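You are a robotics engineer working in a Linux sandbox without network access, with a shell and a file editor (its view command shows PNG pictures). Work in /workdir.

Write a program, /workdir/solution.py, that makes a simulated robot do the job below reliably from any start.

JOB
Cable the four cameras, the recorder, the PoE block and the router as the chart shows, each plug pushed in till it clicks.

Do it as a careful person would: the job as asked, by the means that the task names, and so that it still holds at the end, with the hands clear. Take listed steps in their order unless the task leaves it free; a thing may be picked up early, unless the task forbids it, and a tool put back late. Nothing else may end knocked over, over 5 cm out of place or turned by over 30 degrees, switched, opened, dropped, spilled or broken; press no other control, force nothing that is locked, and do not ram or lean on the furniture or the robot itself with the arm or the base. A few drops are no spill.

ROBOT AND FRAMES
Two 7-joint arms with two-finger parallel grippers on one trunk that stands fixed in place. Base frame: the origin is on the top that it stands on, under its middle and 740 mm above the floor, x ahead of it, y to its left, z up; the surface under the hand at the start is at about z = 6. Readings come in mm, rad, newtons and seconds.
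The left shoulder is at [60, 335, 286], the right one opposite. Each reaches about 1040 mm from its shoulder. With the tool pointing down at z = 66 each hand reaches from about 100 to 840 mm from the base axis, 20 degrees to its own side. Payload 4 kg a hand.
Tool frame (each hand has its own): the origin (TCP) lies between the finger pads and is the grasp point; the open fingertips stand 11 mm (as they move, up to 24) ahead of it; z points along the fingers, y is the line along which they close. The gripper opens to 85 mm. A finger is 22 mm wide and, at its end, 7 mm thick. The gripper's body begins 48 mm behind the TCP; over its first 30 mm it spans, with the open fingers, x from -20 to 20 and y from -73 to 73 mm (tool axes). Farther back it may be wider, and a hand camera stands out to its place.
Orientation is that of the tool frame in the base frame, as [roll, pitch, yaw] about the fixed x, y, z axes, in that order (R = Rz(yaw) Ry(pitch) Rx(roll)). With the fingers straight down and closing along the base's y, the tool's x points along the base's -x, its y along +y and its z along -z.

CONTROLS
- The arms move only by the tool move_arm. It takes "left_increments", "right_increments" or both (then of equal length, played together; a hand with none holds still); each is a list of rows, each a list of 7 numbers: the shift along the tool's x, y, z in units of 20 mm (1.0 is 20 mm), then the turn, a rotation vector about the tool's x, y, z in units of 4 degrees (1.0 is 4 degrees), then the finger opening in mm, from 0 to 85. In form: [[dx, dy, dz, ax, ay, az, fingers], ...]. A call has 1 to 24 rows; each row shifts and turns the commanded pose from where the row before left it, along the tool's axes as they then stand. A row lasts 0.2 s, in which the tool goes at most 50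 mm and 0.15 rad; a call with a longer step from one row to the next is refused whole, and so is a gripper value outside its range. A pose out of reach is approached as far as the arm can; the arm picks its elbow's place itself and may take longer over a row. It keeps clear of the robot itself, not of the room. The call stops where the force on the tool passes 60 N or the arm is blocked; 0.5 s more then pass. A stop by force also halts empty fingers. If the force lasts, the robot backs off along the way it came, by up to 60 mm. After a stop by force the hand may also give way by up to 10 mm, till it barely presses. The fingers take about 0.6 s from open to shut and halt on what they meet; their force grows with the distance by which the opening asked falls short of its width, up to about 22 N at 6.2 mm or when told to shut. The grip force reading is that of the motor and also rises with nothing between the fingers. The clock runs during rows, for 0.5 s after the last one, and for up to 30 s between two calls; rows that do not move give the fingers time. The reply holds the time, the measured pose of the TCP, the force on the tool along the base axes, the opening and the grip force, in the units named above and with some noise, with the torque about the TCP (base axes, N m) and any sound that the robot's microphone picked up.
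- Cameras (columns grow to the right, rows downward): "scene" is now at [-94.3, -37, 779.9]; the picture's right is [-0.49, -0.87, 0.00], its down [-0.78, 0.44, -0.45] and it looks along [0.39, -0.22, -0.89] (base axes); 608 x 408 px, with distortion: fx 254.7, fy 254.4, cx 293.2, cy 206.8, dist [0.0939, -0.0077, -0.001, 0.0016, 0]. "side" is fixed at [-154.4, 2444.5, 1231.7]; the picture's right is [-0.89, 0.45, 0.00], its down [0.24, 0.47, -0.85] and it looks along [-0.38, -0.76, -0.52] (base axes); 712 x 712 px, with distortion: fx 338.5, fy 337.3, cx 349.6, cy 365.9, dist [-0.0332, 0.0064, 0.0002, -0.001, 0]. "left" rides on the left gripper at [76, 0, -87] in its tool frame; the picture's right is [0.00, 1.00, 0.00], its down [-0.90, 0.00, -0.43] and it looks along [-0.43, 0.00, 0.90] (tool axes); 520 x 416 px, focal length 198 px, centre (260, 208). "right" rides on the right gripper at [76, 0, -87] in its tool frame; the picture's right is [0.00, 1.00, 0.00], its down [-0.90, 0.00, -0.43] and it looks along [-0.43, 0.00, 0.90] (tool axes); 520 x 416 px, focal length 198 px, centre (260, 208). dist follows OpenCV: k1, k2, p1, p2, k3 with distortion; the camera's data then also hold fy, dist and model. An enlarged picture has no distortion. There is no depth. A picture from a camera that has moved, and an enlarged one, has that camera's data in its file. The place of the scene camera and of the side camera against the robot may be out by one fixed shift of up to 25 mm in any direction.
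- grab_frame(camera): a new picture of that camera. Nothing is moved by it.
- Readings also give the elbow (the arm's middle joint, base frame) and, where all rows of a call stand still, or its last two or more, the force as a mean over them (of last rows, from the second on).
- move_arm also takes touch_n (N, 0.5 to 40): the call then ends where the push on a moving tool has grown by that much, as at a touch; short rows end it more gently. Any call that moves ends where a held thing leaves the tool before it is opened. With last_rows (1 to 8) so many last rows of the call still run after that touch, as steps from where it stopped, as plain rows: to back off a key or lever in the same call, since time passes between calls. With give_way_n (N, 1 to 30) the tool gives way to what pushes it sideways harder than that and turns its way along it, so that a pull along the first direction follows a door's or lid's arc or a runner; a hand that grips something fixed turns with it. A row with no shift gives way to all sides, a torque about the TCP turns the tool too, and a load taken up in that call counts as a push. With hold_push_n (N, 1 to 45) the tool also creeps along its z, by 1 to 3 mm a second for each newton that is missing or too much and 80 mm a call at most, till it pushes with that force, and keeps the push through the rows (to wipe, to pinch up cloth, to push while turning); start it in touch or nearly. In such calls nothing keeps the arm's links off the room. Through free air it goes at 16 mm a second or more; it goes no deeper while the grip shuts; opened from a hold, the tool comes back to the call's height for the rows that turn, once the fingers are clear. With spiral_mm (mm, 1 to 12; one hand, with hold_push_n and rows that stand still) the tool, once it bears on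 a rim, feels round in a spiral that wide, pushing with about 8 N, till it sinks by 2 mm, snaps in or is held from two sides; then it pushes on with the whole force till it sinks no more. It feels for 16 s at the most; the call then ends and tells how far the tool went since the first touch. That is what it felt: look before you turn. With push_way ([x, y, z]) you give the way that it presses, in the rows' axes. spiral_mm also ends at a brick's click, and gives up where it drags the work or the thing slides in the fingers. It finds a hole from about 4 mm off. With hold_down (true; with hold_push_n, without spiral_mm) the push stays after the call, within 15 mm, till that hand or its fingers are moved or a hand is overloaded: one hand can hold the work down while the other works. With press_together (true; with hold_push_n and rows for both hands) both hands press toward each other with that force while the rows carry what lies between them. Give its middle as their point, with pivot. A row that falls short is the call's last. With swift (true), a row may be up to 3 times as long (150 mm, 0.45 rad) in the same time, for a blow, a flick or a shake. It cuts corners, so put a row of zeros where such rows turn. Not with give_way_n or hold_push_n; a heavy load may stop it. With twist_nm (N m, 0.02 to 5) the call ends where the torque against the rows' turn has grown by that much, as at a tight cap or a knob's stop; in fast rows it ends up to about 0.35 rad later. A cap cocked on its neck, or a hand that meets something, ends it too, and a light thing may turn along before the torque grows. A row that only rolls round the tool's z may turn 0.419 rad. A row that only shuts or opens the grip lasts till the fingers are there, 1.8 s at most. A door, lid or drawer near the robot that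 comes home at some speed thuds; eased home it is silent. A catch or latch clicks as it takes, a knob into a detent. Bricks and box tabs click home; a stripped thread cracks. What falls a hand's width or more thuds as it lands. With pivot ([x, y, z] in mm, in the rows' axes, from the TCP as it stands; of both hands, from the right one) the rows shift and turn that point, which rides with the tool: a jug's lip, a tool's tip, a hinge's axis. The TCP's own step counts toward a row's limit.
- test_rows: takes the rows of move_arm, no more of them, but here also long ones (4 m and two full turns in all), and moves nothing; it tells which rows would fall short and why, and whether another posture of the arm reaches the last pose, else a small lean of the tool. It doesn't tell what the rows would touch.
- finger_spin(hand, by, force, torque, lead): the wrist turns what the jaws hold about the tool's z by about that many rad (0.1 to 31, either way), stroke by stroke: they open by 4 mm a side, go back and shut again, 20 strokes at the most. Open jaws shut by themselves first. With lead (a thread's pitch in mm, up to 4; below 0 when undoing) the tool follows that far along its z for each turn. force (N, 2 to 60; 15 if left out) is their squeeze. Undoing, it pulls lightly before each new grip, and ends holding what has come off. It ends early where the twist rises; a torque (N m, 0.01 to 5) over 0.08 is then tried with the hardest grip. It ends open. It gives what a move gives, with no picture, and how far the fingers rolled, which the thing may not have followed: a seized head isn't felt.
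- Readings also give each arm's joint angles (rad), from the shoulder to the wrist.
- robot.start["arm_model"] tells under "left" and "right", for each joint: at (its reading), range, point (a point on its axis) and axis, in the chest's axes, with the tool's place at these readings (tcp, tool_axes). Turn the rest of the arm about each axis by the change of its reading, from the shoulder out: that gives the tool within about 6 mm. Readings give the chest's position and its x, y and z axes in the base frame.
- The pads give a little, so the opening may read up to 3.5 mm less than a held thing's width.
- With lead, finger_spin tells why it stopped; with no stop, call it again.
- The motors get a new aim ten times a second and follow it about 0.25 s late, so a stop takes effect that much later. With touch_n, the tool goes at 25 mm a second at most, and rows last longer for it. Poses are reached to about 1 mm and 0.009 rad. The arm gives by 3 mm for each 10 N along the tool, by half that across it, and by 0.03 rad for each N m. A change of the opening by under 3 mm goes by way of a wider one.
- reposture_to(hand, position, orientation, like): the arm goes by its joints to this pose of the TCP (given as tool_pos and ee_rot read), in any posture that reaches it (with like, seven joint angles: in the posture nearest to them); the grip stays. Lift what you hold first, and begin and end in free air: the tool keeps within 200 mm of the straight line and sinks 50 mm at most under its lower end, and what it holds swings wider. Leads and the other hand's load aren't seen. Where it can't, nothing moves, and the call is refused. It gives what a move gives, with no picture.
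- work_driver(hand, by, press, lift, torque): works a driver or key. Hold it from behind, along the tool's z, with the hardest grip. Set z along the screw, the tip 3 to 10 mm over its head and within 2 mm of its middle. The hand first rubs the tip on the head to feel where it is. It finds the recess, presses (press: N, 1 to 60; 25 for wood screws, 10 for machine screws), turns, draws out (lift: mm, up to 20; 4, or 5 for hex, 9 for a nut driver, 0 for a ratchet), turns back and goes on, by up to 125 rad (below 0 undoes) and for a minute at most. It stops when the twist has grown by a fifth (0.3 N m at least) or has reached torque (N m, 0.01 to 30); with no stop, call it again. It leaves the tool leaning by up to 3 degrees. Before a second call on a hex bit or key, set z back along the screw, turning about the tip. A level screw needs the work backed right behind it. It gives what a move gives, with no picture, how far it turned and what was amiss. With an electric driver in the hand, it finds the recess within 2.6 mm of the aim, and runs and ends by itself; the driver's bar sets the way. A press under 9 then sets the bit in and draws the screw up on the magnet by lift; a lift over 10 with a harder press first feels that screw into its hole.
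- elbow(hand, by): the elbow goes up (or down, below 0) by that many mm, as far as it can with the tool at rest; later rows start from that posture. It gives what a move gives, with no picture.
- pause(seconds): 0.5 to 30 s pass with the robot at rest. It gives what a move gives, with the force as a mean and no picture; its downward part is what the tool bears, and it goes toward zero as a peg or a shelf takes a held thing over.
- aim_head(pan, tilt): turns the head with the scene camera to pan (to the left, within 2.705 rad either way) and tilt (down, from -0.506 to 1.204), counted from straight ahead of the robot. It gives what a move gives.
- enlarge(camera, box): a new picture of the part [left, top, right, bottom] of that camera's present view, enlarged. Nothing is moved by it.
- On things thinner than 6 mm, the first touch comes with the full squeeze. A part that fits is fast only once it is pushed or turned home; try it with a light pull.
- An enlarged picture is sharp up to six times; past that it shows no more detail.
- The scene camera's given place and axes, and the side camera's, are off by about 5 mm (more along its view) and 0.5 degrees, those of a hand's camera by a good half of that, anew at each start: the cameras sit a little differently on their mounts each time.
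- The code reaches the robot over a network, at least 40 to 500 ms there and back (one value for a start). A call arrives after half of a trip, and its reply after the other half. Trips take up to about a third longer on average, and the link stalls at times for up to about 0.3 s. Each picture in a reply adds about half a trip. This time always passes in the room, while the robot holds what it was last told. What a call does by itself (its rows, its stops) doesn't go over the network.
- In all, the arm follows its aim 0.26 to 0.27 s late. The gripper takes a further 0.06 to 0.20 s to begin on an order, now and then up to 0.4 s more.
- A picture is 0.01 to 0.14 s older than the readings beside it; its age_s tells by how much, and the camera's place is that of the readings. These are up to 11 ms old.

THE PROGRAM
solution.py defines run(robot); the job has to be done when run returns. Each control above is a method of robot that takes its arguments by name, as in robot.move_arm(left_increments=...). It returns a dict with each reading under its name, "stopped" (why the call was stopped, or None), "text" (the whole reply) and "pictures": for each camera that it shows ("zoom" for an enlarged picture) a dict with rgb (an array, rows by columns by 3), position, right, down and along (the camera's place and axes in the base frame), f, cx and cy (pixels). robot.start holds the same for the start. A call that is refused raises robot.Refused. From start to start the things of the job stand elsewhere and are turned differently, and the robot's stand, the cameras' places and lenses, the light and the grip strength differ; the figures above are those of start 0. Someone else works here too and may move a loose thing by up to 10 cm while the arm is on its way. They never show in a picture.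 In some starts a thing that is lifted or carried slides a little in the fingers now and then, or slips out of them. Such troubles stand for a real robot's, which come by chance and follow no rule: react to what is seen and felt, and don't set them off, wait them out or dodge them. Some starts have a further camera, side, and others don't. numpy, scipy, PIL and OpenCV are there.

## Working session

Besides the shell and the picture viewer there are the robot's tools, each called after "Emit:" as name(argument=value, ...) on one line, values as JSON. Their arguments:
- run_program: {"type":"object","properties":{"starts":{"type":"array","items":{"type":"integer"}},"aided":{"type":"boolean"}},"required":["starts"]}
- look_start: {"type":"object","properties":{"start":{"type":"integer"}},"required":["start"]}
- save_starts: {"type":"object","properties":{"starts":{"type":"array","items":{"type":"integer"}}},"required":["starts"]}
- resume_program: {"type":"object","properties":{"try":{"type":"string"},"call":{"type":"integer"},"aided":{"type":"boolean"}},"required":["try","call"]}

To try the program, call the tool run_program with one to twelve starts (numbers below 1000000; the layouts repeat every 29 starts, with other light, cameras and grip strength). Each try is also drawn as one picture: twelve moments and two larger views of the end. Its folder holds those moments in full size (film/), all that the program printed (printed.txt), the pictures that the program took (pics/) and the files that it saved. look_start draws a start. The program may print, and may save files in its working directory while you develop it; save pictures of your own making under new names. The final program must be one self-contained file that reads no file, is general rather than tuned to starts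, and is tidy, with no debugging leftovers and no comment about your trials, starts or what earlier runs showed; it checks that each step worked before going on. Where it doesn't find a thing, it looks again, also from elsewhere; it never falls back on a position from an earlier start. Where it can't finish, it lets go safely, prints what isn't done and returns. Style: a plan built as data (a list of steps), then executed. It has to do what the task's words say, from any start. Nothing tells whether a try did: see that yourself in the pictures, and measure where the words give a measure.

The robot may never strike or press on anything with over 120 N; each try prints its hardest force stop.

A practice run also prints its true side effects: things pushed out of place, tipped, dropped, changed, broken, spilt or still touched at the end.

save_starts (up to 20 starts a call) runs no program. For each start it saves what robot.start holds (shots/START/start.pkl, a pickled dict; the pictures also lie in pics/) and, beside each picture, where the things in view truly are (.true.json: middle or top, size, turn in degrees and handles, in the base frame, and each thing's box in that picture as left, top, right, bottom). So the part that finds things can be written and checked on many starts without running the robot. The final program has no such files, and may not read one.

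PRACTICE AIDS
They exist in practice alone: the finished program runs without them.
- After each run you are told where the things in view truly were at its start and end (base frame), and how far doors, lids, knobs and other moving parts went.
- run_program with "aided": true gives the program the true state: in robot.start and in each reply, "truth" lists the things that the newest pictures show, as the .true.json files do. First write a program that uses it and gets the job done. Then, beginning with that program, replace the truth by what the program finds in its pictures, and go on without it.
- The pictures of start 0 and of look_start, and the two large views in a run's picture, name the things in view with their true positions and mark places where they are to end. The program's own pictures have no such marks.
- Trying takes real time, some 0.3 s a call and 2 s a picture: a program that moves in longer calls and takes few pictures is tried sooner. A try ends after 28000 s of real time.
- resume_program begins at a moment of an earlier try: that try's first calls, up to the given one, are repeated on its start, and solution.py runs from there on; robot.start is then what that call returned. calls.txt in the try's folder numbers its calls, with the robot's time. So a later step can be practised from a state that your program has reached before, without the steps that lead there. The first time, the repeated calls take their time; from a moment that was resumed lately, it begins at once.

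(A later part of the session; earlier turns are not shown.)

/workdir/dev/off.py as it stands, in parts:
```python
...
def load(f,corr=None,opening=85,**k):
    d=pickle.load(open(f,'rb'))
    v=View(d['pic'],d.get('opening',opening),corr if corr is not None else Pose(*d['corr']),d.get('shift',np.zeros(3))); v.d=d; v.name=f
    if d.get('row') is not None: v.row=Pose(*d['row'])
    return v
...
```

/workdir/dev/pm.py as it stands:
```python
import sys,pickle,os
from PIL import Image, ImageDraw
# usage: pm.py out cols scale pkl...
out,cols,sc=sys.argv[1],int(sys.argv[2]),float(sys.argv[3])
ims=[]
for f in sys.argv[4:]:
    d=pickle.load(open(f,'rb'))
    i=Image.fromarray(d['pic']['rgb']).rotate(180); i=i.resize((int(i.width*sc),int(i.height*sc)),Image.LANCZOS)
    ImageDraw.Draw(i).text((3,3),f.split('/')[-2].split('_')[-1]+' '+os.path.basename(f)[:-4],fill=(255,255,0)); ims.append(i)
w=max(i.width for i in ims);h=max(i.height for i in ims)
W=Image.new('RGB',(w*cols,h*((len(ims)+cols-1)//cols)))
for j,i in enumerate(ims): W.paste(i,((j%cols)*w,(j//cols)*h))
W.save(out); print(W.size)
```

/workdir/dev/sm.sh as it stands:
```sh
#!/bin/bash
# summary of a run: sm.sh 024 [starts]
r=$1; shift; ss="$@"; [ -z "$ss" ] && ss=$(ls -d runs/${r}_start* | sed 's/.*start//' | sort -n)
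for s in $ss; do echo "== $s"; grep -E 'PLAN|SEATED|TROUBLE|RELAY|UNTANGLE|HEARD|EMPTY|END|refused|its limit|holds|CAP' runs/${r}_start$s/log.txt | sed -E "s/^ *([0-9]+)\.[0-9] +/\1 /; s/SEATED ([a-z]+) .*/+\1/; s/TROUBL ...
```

```bash
cd /workdir; dev/sm.sh 024; grep -n -B6 -A12 "lost what" runs/024_start9/log.txt | grep -v travel | cut -c1-170 | head -80
```

```text
== 0
86 PLAN [white 2.0 orange 0.0 pink 0.0 red 0.0 purple 0.0 black 0.0];156 +white;203 +white;203 UNTANGLE;284 +orange;403 +orange;494 +pink;501 RELAY 16 5 to <-79.9 -369.1 5.8 | 0.0 -0.0 0.0>;548 ! something lay in fingers way;570 ! something lay in fingers way;582 RELAY 16 5 to <-92.0 -453.1 5.8 | -0.0 -0.0 0.0>;625 ! something lay in fingers way;640 ! there is no clear place for pink plug;649 ! there is no clear place for pink plug;653 CAP;
== 2
98 PLAN [white 2.0 orange 2.4 red 0.0 black 0.0 pink 0.0 purple 0.0];176 +white;197 ! something lay in fingers way;248 +white;248 UNTANGLE;331 +orange;442 +orange;521 +red;532 RELAY 19 13 to <-56.0 89.5 5.1 | 0.0 -0.0 0.0>;651 CAP;
== 7
78 PLAN [orange 1.5 red 1.8 black 0.0 pink 0.0 purple 0.0 white 0.0];78 UNTANGLE;196 +orange;295 +orange;367 +red;378 RELAY 19 13 to <-67.9 89.4 4.4 | -0.0 -0.0 0.0>;506 +red;626 +black;655 CAP;
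== 9
81 PLAN [white 2.0 orange 0.0 red 0.0 black 0.0 pink 0.0 purple 0.0];142 +white;181 +white;181 UNTANGLE;238 ! orange plug does not sit well in fingers;313 +orange;342 ! right hand lost what it held;364 RELAY 19 13 to <-67.8 121.4 4.9 | -0.0 -0.0 0.0>;405 RELAY 28 13 to <-67.8 85.4 4.9 | -0.0 -0.0 0.0>;418 ! left hand lost what it held;528 +orange;530 refused it found no way there; nothing moved;629 +red;653 CAP;
== 13
113 PLAN [orange 1.5 white 0.0 red 0.0 purple 0.8 pink 0.0 black 0.0];113 UNTANGLE;124 ! left arm has no room for its way;124 UNTANGLE;131 ! left arm has no room for its way;131 UNTANGLE;138 ! left arm has no room for its way;138 UNTANGLE;145 ! left arm has no room for its way;219 +orange;286 HEARD thud;347 +orange;426 +white;493 +white;573 +red;619 ! something lay in fingers way;638 ! something lay in fingers way;652 CAP;
== 14
91 PLAN [white 0.0 orange 2.7 red 2.0 black 0.0 pink 0.0 purple 0.0];162 +white;220 +white;220 UNTANGLE;257 HEARD thud thud thud thud;266 UNTANGLE;298 ! something lay in fingers way;323 RELAY 28 13 to <-55.9 239.9 4.7 | -0.0 -0.0 0.0>;451 +orange;478 ! orange plug does not sit well in fingers;511 ! orange plug has turned in fingers;528 RELAY 16 5 to <-55.9 61.4 4.7 | 0.0 -0.0 0.0>;542 ! a cable was caught on its way;574 ! orange plug does not sit well in fingers;592 RELAY 16 5 to <-67.9 61.4 4.7 | -0.0 -0.0 0.0>;607 ! a cable was caught on its way;618 stopped right force on tool passed its limit at 65 N readings <314.9 107.8 116.4 | -153.3 2.1 -179.0> [0.6;618 ! right hand did not get where it was sent;652 CAP;
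== 21
126 PLAN [white 0.0 orange 0.6 black 0.0 pink 0.2 red 0.0 purple 0.0];196 +white;234 +white;234 UNTANGLE;258 ! something lay in fingers way;278 RELAY 28 13 to <-56.0 97.7 4.4 | -0.0 -0.0 0.0>;390 +orange;398 RELAY 16 5 to <-140.0 -46.5 4.4 | -0.0 -0.0 0.0>;545 +orange;648 +black;650 CAP;
== 27
84 PLAN [orange 1.5 white 0.0 red 0.2 black 0.0 pink 0.0 purple 0.0];84 UNTANGLE;191 +orange;302 +orange;378 +white;443 +white;512 +red;532 ! red plug does not sit well in fingers;651 CAP;
159- 330.0 grip (28, 13, 2, 0.0)
160- 337.1 take right 13.6 [-0.15, -0.44, 0.86] [-1.1, -0.5, -0.1]
161- 338.9 #38 held_orange
162- 338.9 held orange <-1.3 -0.3 -0.5 | 0.4 4.1 0.3> 0.51 0.84 front 3.94
163- 338.9 way <-150.0 -30.0 69.9 | 0.0 20.0 0.0>
164- 342.9    stopped right the held thing left the tool; the commanded pose is now the  <263.8 153.3 95.2 | -158.2 23.1 178.5> [-0.1, 0.8, -0.8]
165: 342.9 TROUBLE the right hand lost what it held
166- 342.9 ADVANCE orange ['camera C'] call 124
169- 350.4 #39 survey
170- 350.4 plugs orange [(0.7, <-102.8 72.5 4.9 | 43.3 -0.0 0.0>)]
171- 350.4 pick 7 camera C <-102.8 72.5 4.9 | 43.3 -0.0 0.0> True ('right', 27)
174- 361.0 #40 above_orange
175- 364.3 #41 behind_orange
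176- 364.3 inspect orange <-102.7 72.4 6.1 | 43.5 3.2 -0.8> 0.72 0.54 0.64
177- 364.3 grip None
--
190- 405.3 inspect orange <-62.2 111.4 4.3 | 37.0 4.3 -0.4> 0.73 0.62 0.65
191- 405.3 grip None
192- 405.3 RELAY 28 13 to <-67.8 85.4 4.9 | -0.0 -0.0 0.0>
194- 413.8 take left 12.9 [0.41, -0.31, 0.12] [0.0, 0.1, 0.4]
195- 418.1    stopped left the held thing left the tool; the commanded pose is now the  <344.4 251.3 90.7 | -155.5 0.3 179.8> [0.0, -0.3, -0.6]
196: 418.1 TROUBLE the left hand lost what it held
197- 418.1 ADVANCE orange ['camera C'] call 153
199- 420.5 #45 survey
200- 420.5 plugs orange [(0.68, <-24.6 50.2 4.9 | 10.1 -0.0 0.0>)]
201- 420.5 pick 0.0 camera C <-24.6 50.2 4.9 | 10.1 -0.0 0.0> True ('right', 27)
204- 431.0 #46 above_orange
205- 434.0 #47 behind_orange
206- 434.0 inspect orange <-25.6 50.8 6.8 | 10.8 5.4 3.4> 0.72 0.48 0.64
207- 434.0 grip (28, 13, 2, 0.0)
208- 440.8 take right 13.6 [-0.03, 0.58, -0.04] [0.0, 0.4, 0.1]
```

```bash
cd /workdir; ls runs/024_start14/*sockets* runs/024_start13/*sockets* runs/024_start14/*parted*; python3 dev/pm.py a 4 0.75 $(ls runs/024_start14/*sockets* | head -2) runs/024_start14/*parted* $(ls runs/024_start14/*_socket.pkl | head -1) $(ls runs/024_start13/*sockets* | sed -n '1p;5p;6p') $(ls runs/024_start13/*_socket.pkl | tail -1)
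```

```text
runs/024_start13/014_sockets.pkl
runs/024_start13/015_sockets.pkl
runs/024_start13/016_sockets.pkl
runs/024_start13/017_sockets.pkl
runs/024_start13/027_sockets.pkl
runs/024_start13/053_sockets.pkl
runs/024_start13/055_sockets.pkl
runs/024_start13/057_sockets.pkl
runs/024_start14/024_sockets.pkl
runs/024_start14/026_parted.pkl
runs/024_start14/027_sockets.pklTraceback (most recent call last):
    format = EXTENSION[ext]
             ~~~~~~~~~^^^^^
KeyError: ''

The above exception was the direct cause of the following exception:

Traceback (most recent call last):
  File "/workdir/dev/pm.py", line 13, in <module>
    W.save(out); print(W.size)
    ~~~~~~^^^^^
ValueError: unknown file extension: 
```

View /workdir/v/a.png

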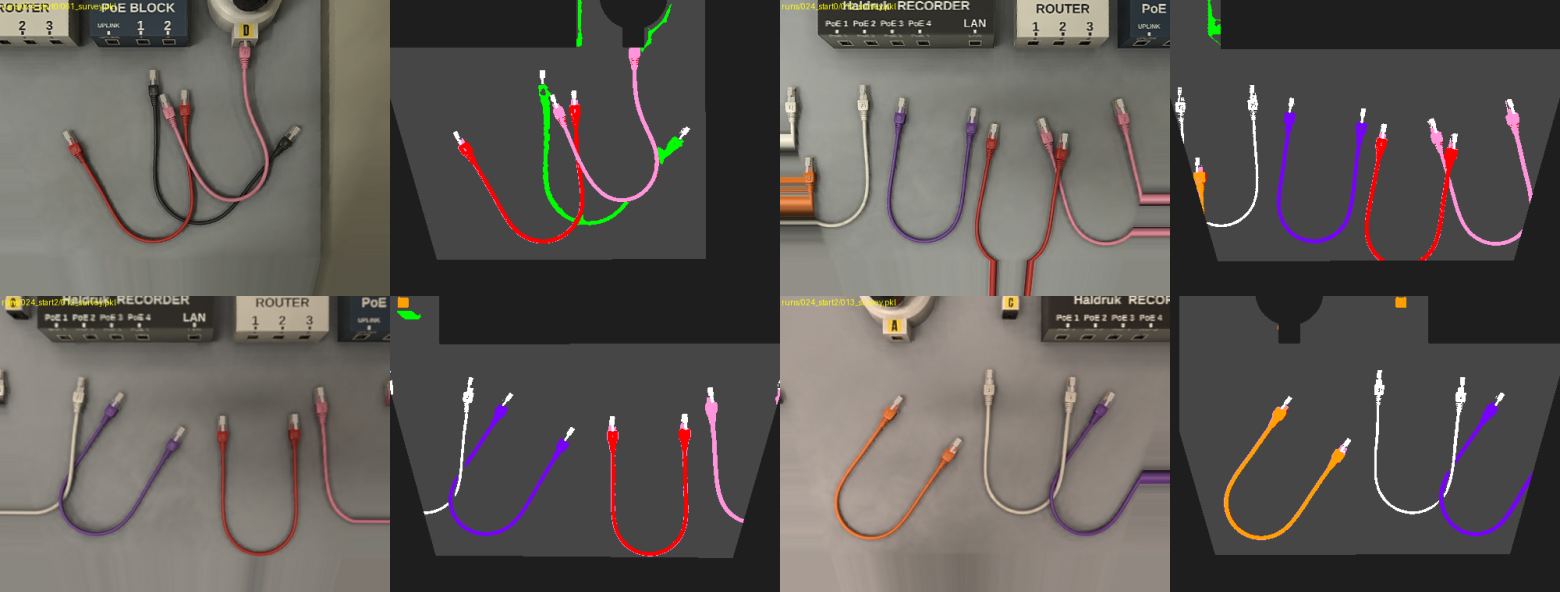

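```bash
cd /workdir; python3 dev/pm.py v/a.png 4 0.75 $(ls runs/024_start14/*sockets* | head -2) runs/024_start14/*parted* $(ls runs/024_start14/*_socket.pkl | head -1) $(ls runs/024_start13/*sockets* | sed -n '1p;5p;6p') $(ls runs/024_start13/*_socket.pkl | tail -1)
```

```text
(1560, 624)
```

View /workdir/v/a.png

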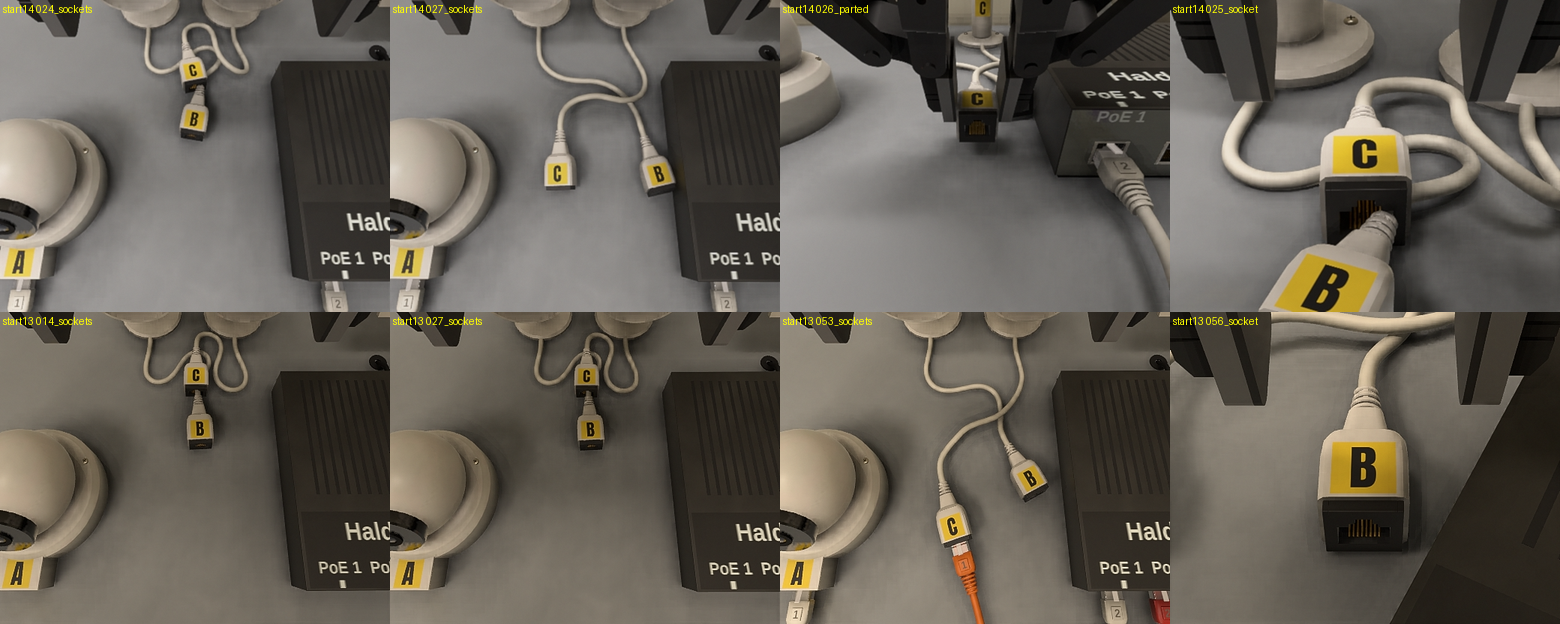

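```bash
cd /workdir; cat dev/t_lay.py | head -40; python3 - <<'E'
import json,glob
t=json.load(open(glob.glob('shots/4/pics/*scene*.true.json')[0]))
print(type(t)); 
for e in (t if isinstance(t,list) else t.get('things',t)): print(str(e)[:230])
E
```

```text
exec(open('/workdir/dev/off.py').read())
sys.path.insert(0,'/workdir/dev'); from lay import things,COL
try: rows=pickle.load(open('/workdir/dev/rows.pkl','rb'))
except Exception:
    rows=[]
    for i in range(29):
        s=pickle.load(open(f'/workdir/shots/{i}/start.pkl','rb'))
        rows.append(find_row([View(s['pictures'][h],85) for h in('left','right')]).p)
    pickle.dump(rows,open('/workdir/dev/rows.pkl','wb'))
S=0.38
def px(p): return (int((340-p[1])*S),int((20-p[0])*S))
ims=[]
ends=dict(white=(204,0,135),red=(100,-32,165),orange=(60,-64,165),black=(-160,-232,175),purple=(-264,-366,170),pink=(-404,-530,165))
for s in range(29):
    T=things(s); r=np.round(rows[s]); im=np.full((int(400*S),int(990*S),3),150,np.uint8)
    for c,(l,rr,d) in ends.items():
        a=np.linspace(0,np.pi,40); P=np.column_stack([-d*np.sqrt(np.abs(np.sin(a))),rr+(l-rr)*np.cos(a/2)**2])
        cv2.polylines(im,[np.array([px(p) for p in P])],False,(120,120,120),1)
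    for c in COL:
        pl=[T.get(f'{w} {c} patch plug') for w in('first','second')]
        if None in pl:
            t=T.get(f'{c} patch lead')
            if t: cv2.polylines(im,[np.array([px(np.array(p)-r) for p in t['corners']])],True,COL[c],1)
            continue
        a,b=[np.array(p['centre'])-r for p in pl]; h=np.radians(pl[0]['yaw']+90); d=np.array([np.cos(h),np.sin(h),0])
        u=np.linspace(0,np.pi,12); m=(a+b)/2-d*128
        P=[a]+[m+(a-b)/2*np.cos(t)-d*46*np.sin(t) for t in u]+[b]
        cv2.polylines(im,[np.array([px(p) for p in P])],False,COL[c],1,cv2.LINE_AA)
        for p in (a,b): cv2.line(im,px(p-d*12),px(p+d*20),COL[c],4)
    for y in (335,-335): cv2.circle(im,px((60-r[0],y-r[1])),int(48*S),(60,60,60),1)
    cv2.circle(im,px((-r[0],-r[1])),int(45*S),(60,60,60),1)
    cv2.putText(im,f'{s} {r[0]:.0f},{r[1]:.0f}',(2,12),0,0.4,(255,255,0)); im[-1]=0; im[:,-1]=0; ims.append(im)
sheet(ims,4)
<class 'dict'>
{'name': 'white patch lead', 'centre': [198.0, -84.0, 5.0], 'corners': [[143.0, -75.0, 3.0], [175.0, -135.0, 6.0], [283.0, -82.0, 6.0], [246.0, -15.0, 5.0]], 'top_z': 8.0, 'box': [215, 226, 266, 268]}
{'name': 'first white patch plug', 'centre': [265.0, -7.0, 5.0], 'size': [13.0, 10.0, 45.0], 'yaw': -67.0, 'tilt': 90, 'foot_top_z': [0.0, 10.0], 'box': [202, 240, 217, 251]}
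{'name': 'second white patch plug', 'centre': [301.0, -70.0, 5.0], 'size': [13.0, 10.0, 45.0], 'yaw': -58.0, 'tilt': 87, 'foot_top_z': [-1.0, 11.0], 'box': [215, 220, 230, 228]}
{'name': 'red patch lead', 'centre': [267.0, -213.0, 3.0], 'corners': [[216.0, -235.0, 3.0], [328.0, -277.0, 5.0], [352.0, -188.0, 5.0], [233.0, -169.0, 3.0]], 'top_z': 5.0, 'box': [247, 183, 286, 226]}
{'name': 'first red patch plug', 'centre': [372.0, -193.0, 5.0], 'size': [13.0, 10.0, 45.0], 'yaw': -105.0, 'tilt': 90, 'foot_top_z': [0.0, 10.0], 'box': [243, 180, 249, 193]}
{'name': 'second red patch plug', 'centre': [349.0, -282.0, 5.0], 'size': [13.0, 10.0, 45.0], 'yaw': -105.0, 'tilt': 90, 'foot_top_z': [0.0, 10.0], 'box': [270, 172, 277, 183]}
{'name': 'orange patch lead', 'centre': [149.0, 90.0, 3.0], 'corners': [[101.0, 61.0, 3.0], [218.0, 36.0, 5.0], [228.0, 127.0, 5.0], [108.0, 129.0, 3.0]], 'top_z': 5.0, 'box': [168, 267, 218, 328]}
{'name': 'first orange patch plug', 'centre': [249.0, 125.0, 5.0], 'size': [13.0, 10.0, 45.0], 'yaw': -97.0, 'tilt': 90, 'foot_top_z': [0.0, 10.0], 'box': [163, 269, 171, 286]}
{'name': 'second orange patch plug', 'centre': [239.0, 34.0, 5.0], 'size': [13.0, 10.0, 45.0], 'yaw': -96.0, 'tilt': 90, 'foot_top_z': [0.0, 10.0], 'box': [195, 253, 204, 268]}
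{'name': 'black patch lead', 'centre': [202.0, -536.0, 3.0], 'corners': [[149.0, -517.0, 3.0], [171.0, -583.0, 3.0], [287.0, -555.0, 5.0], [258.0, -468.0, 5.0]], 'top_z': 5.0, 'box': [335, 150, 354, 176]}
{'name': 'first black patch plug', 'centre': [278.0, -461.0, 5.0], 'size': [13.0, 10.0, 45.0], 'yaw': -71.0, 'tilt': 90, 'foot_top_z': [0.0, 10.0], 'box': [324, 161, 336, 171]}
{'name': 'second black patch plug', 'centre': [308.0, -548.0, 5.0], 'size': [13.0, 10.0, 45.0], 'yaw': -71.0, 'tilt': 90, 'foot_top_z': [0.0, 10.0], 'box': [338, 143, 351, 152]}
{'name': 'purple patch lead', 'centre': [267.0, -84.0, 3.0], 'corners': [[217.0, -60.0, 3.0], [230.0, -128.0, 3.0], [349.0, -115.0, 5.0], [331.0, -22.0, 5.0]], 'top_z': 5.0, 'box': [203, 204, 253, 250]}
{'name': 'first purple patch plug', 'centre': [352.0, -18.0, 5.0], 'size': [13.0, 10.0, 45.0], 'yaw': -78.0, 'tilt': 90, 'foot_top_z': [0.0, 10.0], 'box': [193, 215, 205, 226]}
{'name': 'second purple patch plug', 'centre': [369.0, -110.0, 5.0], 'size': [13.0, 10.0, 45.0], 'yaw': -77.0, 'tilt': 90, 'foot_top_z': [0.0, 10.0], 'box': [217, 196, 228, 206]}
{'name': 'pink patch lead', 'centre': [223.0, -410.0, 3.0], 'corners': [[168.0, -400.0, 3.0], [198.0, -461.0, 3.0], [310.0, -418.0, 5.0], [269.0, -336.0, 5.0]], 'top_z': 5.0, 'box': [301, 165, 343, 201]}
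```

```bash
cd /workdir; for s in 0 2 7 9 13 14 21 27; do echo == $s; grep -E " socket <" runs/024_start$s/log.txt | cut -c1-70 | sed 's/ -0.0 0.0>//; s/ 8.6 |//' | awk '{printf "%s | ", $0} END{print ""}' | sed 's/socket//g; s/  */ /g'; done
```

```text
== 0
 206.3 <13.9 130.9 9.4 | -6.6 0.76 | 206.3 <112.7 79.9 9.4 | 0.8 0.77 | 320.4 <14.0 130.8 9.4 | -6.9 0.76 | 320.4 <112.5 80.0 9.4 | 0.5 0.77 | 
== 2
 251.3 <29.9 63.2 8.7 | -1.5 0.79 | 251.3 <102.6 83.2 8.7 | 3.7 0.78 | 370.5 <30.1 63.1 8.7 | -1.6 0.78 | 370.5 <102.8 83.0 8.7 | 3.8 0.78 | 589.2 <21.2 53.3 8.7 | 1.4 0.79 | 589.2 <103.0 83.3 8.7 | 3.8 0.78 | 
== 7
 85.1 <26.2 55.1 8.0 | 4.9 0.78 | 85.1 <103.1 83.4 8.0 | -0.1 0.76 | 232.8 <26.5 55.4 8.0 | 4.6 0.78 | 232.8 <103.3 83.7 8.0 | 0.2 0.77 | 432.1 <18.8 52.1 8.0 | 2.7 0.79 | 432.1 <103.1 83.5 8.0 | 0.2 0.77 | 
== 9
 184.4 <35.4 107.6 8.5 | -3.9 0.79 | 184.4 <113.9 80.6 8.5 | 6.5 0.78 | 454.2 <35.5 107.5 8.5 | -4.0 0.79 | 454.2 <113.9 80.5 8.5 | 6.6 0.78 | 
== 13
 124.3 <98.9 85.1 2.6 0.79 | 124.3 <146.8 88.8 -0.4 0.79 | 131.1 <98.8 85.0 2.7 0.79 | 131.1 <146.7 88.7 -0.2 0.79 | 138.2 <98.9 85.1 2.5 0.79 | 138.2 <146.8 88.8 -0.3 0.79 | 145.2 <98.7 85.2 2.1 0.79 | 145.2 <146.4 88.8 -0.3 0.78 | 256.9 <98.9 85.0 2.7 0.79 | 256.9 <146.7 88.7 -0.5 0.78 | 607.9 <27.1 102.4 17.7 0.79 | 607.9 <61.0 43.6 27.1 0.8 | 626.7 <26.9 102.3 17.4 0.8 | 626.7 <60.9 43.4 27.4 0.8 | 645.0 <26.9 102.3 17.5 0.79 | 645.0 <60.8 43.4 27.3 0.8 | 
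== 14
 223.4 <97.9 92.3 8.3 | -10.1 0.76 | 223.4 <141.2 88.8 8.3 | 11.4 0.75 | 269.5 <55.6 32.5 8.3 | 12.3 0.77 | 269.5 <55.3 109.4 8.3 | 2.0 0.74 | 
== 21
 236.7 <18.0 65.3 8.0 | -7.0 0.78 | 236.7 <102.5 83.8 8.0 | 1.3 0.77 | 476.2 <18.1 65.2 8.0 | -7.2 0.78 | 476.2 <102.7 83.7 8.0 | 1.1 0.77 | 
== 27
 90.3 <-3.4 63.0 0.3 0.79 | 90.3 <103.1 83.6 -0.6 0.77 | 228.4 <-3.6 63.2 0.4 0.78 | 228.4 <102.8 83.9 -0.8 0.77 | 572.4 <-5.3 53.3 4.9 0.79 | 572.4 <111.4 89.2 -1.4 0.77 | 
```

```bash
cd /workdir; awk '$1>=451' runs/024_start14/log.txt | cut -c1-170 | grep -v "letter" | sed 's/ -0.0 0.0>/>/g' | head -120; ls runs/024_start14/film
```

```text
 451.5 SEATED orange recorder PoE 3
 451.5 ADVANCE orange ['camera C'] call 150
 451.5    travel left <330.1 64.4 290.3 | 180.0 -0.0 180.0> margin 39.99
 454.0 #42 survey
 454.0 plugs orange [(0.66, <-57.4 90.5 4.7 | 23.6>)]
 454.0 pick 0.0 camera C <-57.4 90.5 4.7 | 23.6> True ('right', 27)
 454.0    travel left <350.0 480.0 380.0 | -100.0 -0.0 180.0> margin 39.83
 460.5    travel right <408.0 165.6 128.0 | -156.3 -0.0 180.0> margin 38.58
 465.0 #43 above_orange
 468.8 #44 behind_orange
 468.8 inspect orange <-56.8 90.3 6.7 | 24.2 11.9 0.0> 0.67 0.5 0.51
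 468.8 grip (28, 13, 2, 0.0)
 476.9 take right 13.2 [-1.02, -0.34, -0.66] [-0.5, 0.3, 0.4]
 478.8 #45 held_orange
 478.8 held orange <-0.2 -0.2 1.5 | 0.2 15.2 -0.0> 0.28 0.18 front 1.56
 478.8 TROUBLE the orange plug does not sit well in the fingers
 485.0    stopped right the force on the tool changed by as much as was asked; the c <336.7 133.5 28.7 | -155.7 27.0 -179.9> [-0.1, 0.2, 0.5]
 489.6 ADVANCE orange ['camera C'] call 167
 489.6    travel right <330.1 64.4 290.3 | 180.0 -0.0 180.0> margin 39.8
 492.4 #46 survey
 492.4 plugs orange [(0.67, <-60.1 88.4 4.7 | 24.0>)]
 492.4 pick 4.0 camera C <-60.1 88.4 4.7 | 24.0> True ('right', 27)
 492.4    travel right <405.1 163.8 128.0 | -155.9 -0.0 180.0> margin 37.27
 497.5 #47 above_orange
 501.2 #48 behind_orange
 501.2 inspect orange <-60.4 88.5 7.6 | 24.8 14.8 -0.2> 0.67 0.46 0.47
 501.2 grip (28, 13, 2, 0.0)
 509.3 take right 13.7 [-0.14, 0.1, -0.05] [-0.4, -0.4, -0.8]
 511.2 #49 held_orange
 511.2 held orange <-0.4 -0.2 -2.2 | 3.9 -10.5 -0.4> 0.22 0.25 front 5.24
 511.2 TROUBLE the orange plug has turned in the fingers
 515.9    stopped right the force on the tool changed by as much as was asked; the c <337.9 135.1 30.1 | -155.3 26.9 179.8> [0.8, -0.1, 1.3]
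 520.8 ADVANCE orange ['camera C'] call 182
 520.8    travel right <330.1 64.4 290.3 | 180.0 -0.0 180.0> margin 39.73
 523.5 #50 survey
 523.5 plugs orange [(0.67, <-59.9 90.1 4.7 | 25.0>)]
 523.5 pick 7.5 camera C <-59.9 90.1 4.7 | 25.0> False None
 523.5    travel right <405.0 166.4 128.0 | -154.9 -0.0 180.0> margin 39.99
 528.3 #51 above_orange
 528.3 grip False
 528.3 RELAY 16 5 to <-55.9 61.4 4.7 | 0.0>
 528.3    travel right <322.1 126.5 70.3 | -150.9 -0.0 180.0> margin 39.99
 537.8 take right 4.1 [-0.3, 0.01, 0.45] [0.1, 0.3, -0.1]
 542.0    stopped right the force on the tool changed by as much as was asked; the c <293.1 107.9 55.7 | -151.2 0.7 -179.4> [2.9, 0.8, -0.8]
 542.0 TROUBLE a cable was caught on its way
 551.6 ADVANCE orange ['camera C'] call 195
 551.6    travel right <330.1 64.4 290.3 | 180.0 -0.0 180.0> margin 40.0
 554.4 #52 survey
 554.4 plugs orange [(0.64, <-47.9 96.5 4.7 | 23.7>)]
 554.4 pick 8.0 camera C <-47.9 96.5 4.7 | 23.7> True ('right', 27)
 554.4    travel right <417.4 171.6 128.0 | -156.3 -0.0 180.0> margin 36.86
 560.2 #53 above_orange
 564.0 #54 behind_orange
 564.0 inspect orange <-49.5 92.8 9.4 | 24.8 17.1 4.2> 0.66 0.53 0.48
 564.0 grip (28, 13, 2, 0.0)
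 572.0 take right 13.7 [0.66, 0.73, 1.48] [-0.1, 0.6, -0.4]
 574.0 #55 held_orange
 574.0 held orange <-0.9 0.6 -2.6 | 1.2 -8.9 -0.1> 0.25 0.19 front 6.72
 574.0 TROUBLE the orange plug does not sit well in the fingers
 580.1    stopped right the force on the tool changed by as much as was asked; the c <340.5 141.0 33.1 | -155.0 27.0 180.0> [0.6, 0.3, -0.3]
 584.7 ADVANCE orange ['camera C'] call 211
 584.7    travel right <330.1 64.4 290.3 | 180.0 -0.0 180.0> margin 39.83
 587.5 #56 survey
 587.5 plugs orange [(0.65, <-58.8 95.6 4.7 | 24.0>)]
 587.5 pick 11.5 camera C <-58.8 95.6 4.7 | 24.0> False None
 587.5    travel right <406.5 171.1 128.0 | -155.9 -0.0 180.0> margin 39.99
 592.9 #57 above_orange
 592.9 grip False
 592.9 RELAY 16 5 to <-67.9 61.4 4.7 | -0.0>
 592.9    travel right <322.9 132.6 70.3 | -151.9 -0.0 180.0> margin 39.99
 603.1 take right 3.4 [0.27, -0.27, 0.65] [0.3, -0.5, -0.4]
 607.9    stopped right the force on the tool changed by as much as was asked; the c <293.4 114.8 69.7 | -152.2 0.7 -179.7> [1.8, 0.5, -2.1]
 607.9 TROUBLE a cable was caught on its way
 616.8 ADVANCE orange ['camera C'] call 224
 616.8    travel right <330.1 64.4 290.3 | 180.0 -0.0 180.0> margin 40.0
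 618.5    stopped right the force on the tool passed its limit at 65 N (the readings <314.9 107.8 116.4 | -153.3 2.1 -179.0> [0.6, -1.3, 0.1]
 618.5 TROUBLE the right hand did not get where it was sent
 618.5 ADVANCE red ['camera B', 'recorder PoE 2'] call 225
 618.5    travel right <330.1 80.4 290.3 | 180.0 -0.0 180.0> margin 40.0
 620.7 #58 survey
 620.7 plugs red []
 620.7    travel right <330.5 -192.1 290.3 | 180.0 -0.0 180.0> margin 39.99
 625.6 #59 survey
 625.6 plugs red [(0.73, <-88.9 -284.2 4.7 | 30.2>), (0.72, <-128.8 -203.1 4.7 | 28.9>)]
 625.6 pick 0.75 recorder PoE 2 <-88.9 -284.2 4.7 | 30.2> True ('right', 0)
 625.6    travel right <374.2 -203.5 128.0 | -149.8 -0.0 180.0> margin -37.46
 625.6    reposture right [-0.5, 0.72, -1.35, 2.06, 0.82, 1.07, 2.41] 2 16.87
 640.4 #60 above_red
 643.8 #61 behind_red
 643.8 inspect red <-88.7 -284.1 4.2 | 29.1 4.6 -0.2> 0.71 0.62 0.65
 643.8 grip (28, 13, np.float64(5.499999999999999), 0.0)
 652.1 take right 13.3 [0.19, 0.33, 0.02] [-0.3, 0.0, 0.9]
 652.1 CAP
00_0s.png
01_39s.png
02_57s.png
03_97s.png
04_135s.png
05_180s.png
06_218s.png
07_274s.png
08_356s.png
09_447s.png
10_528s.png
11_652s.png
```

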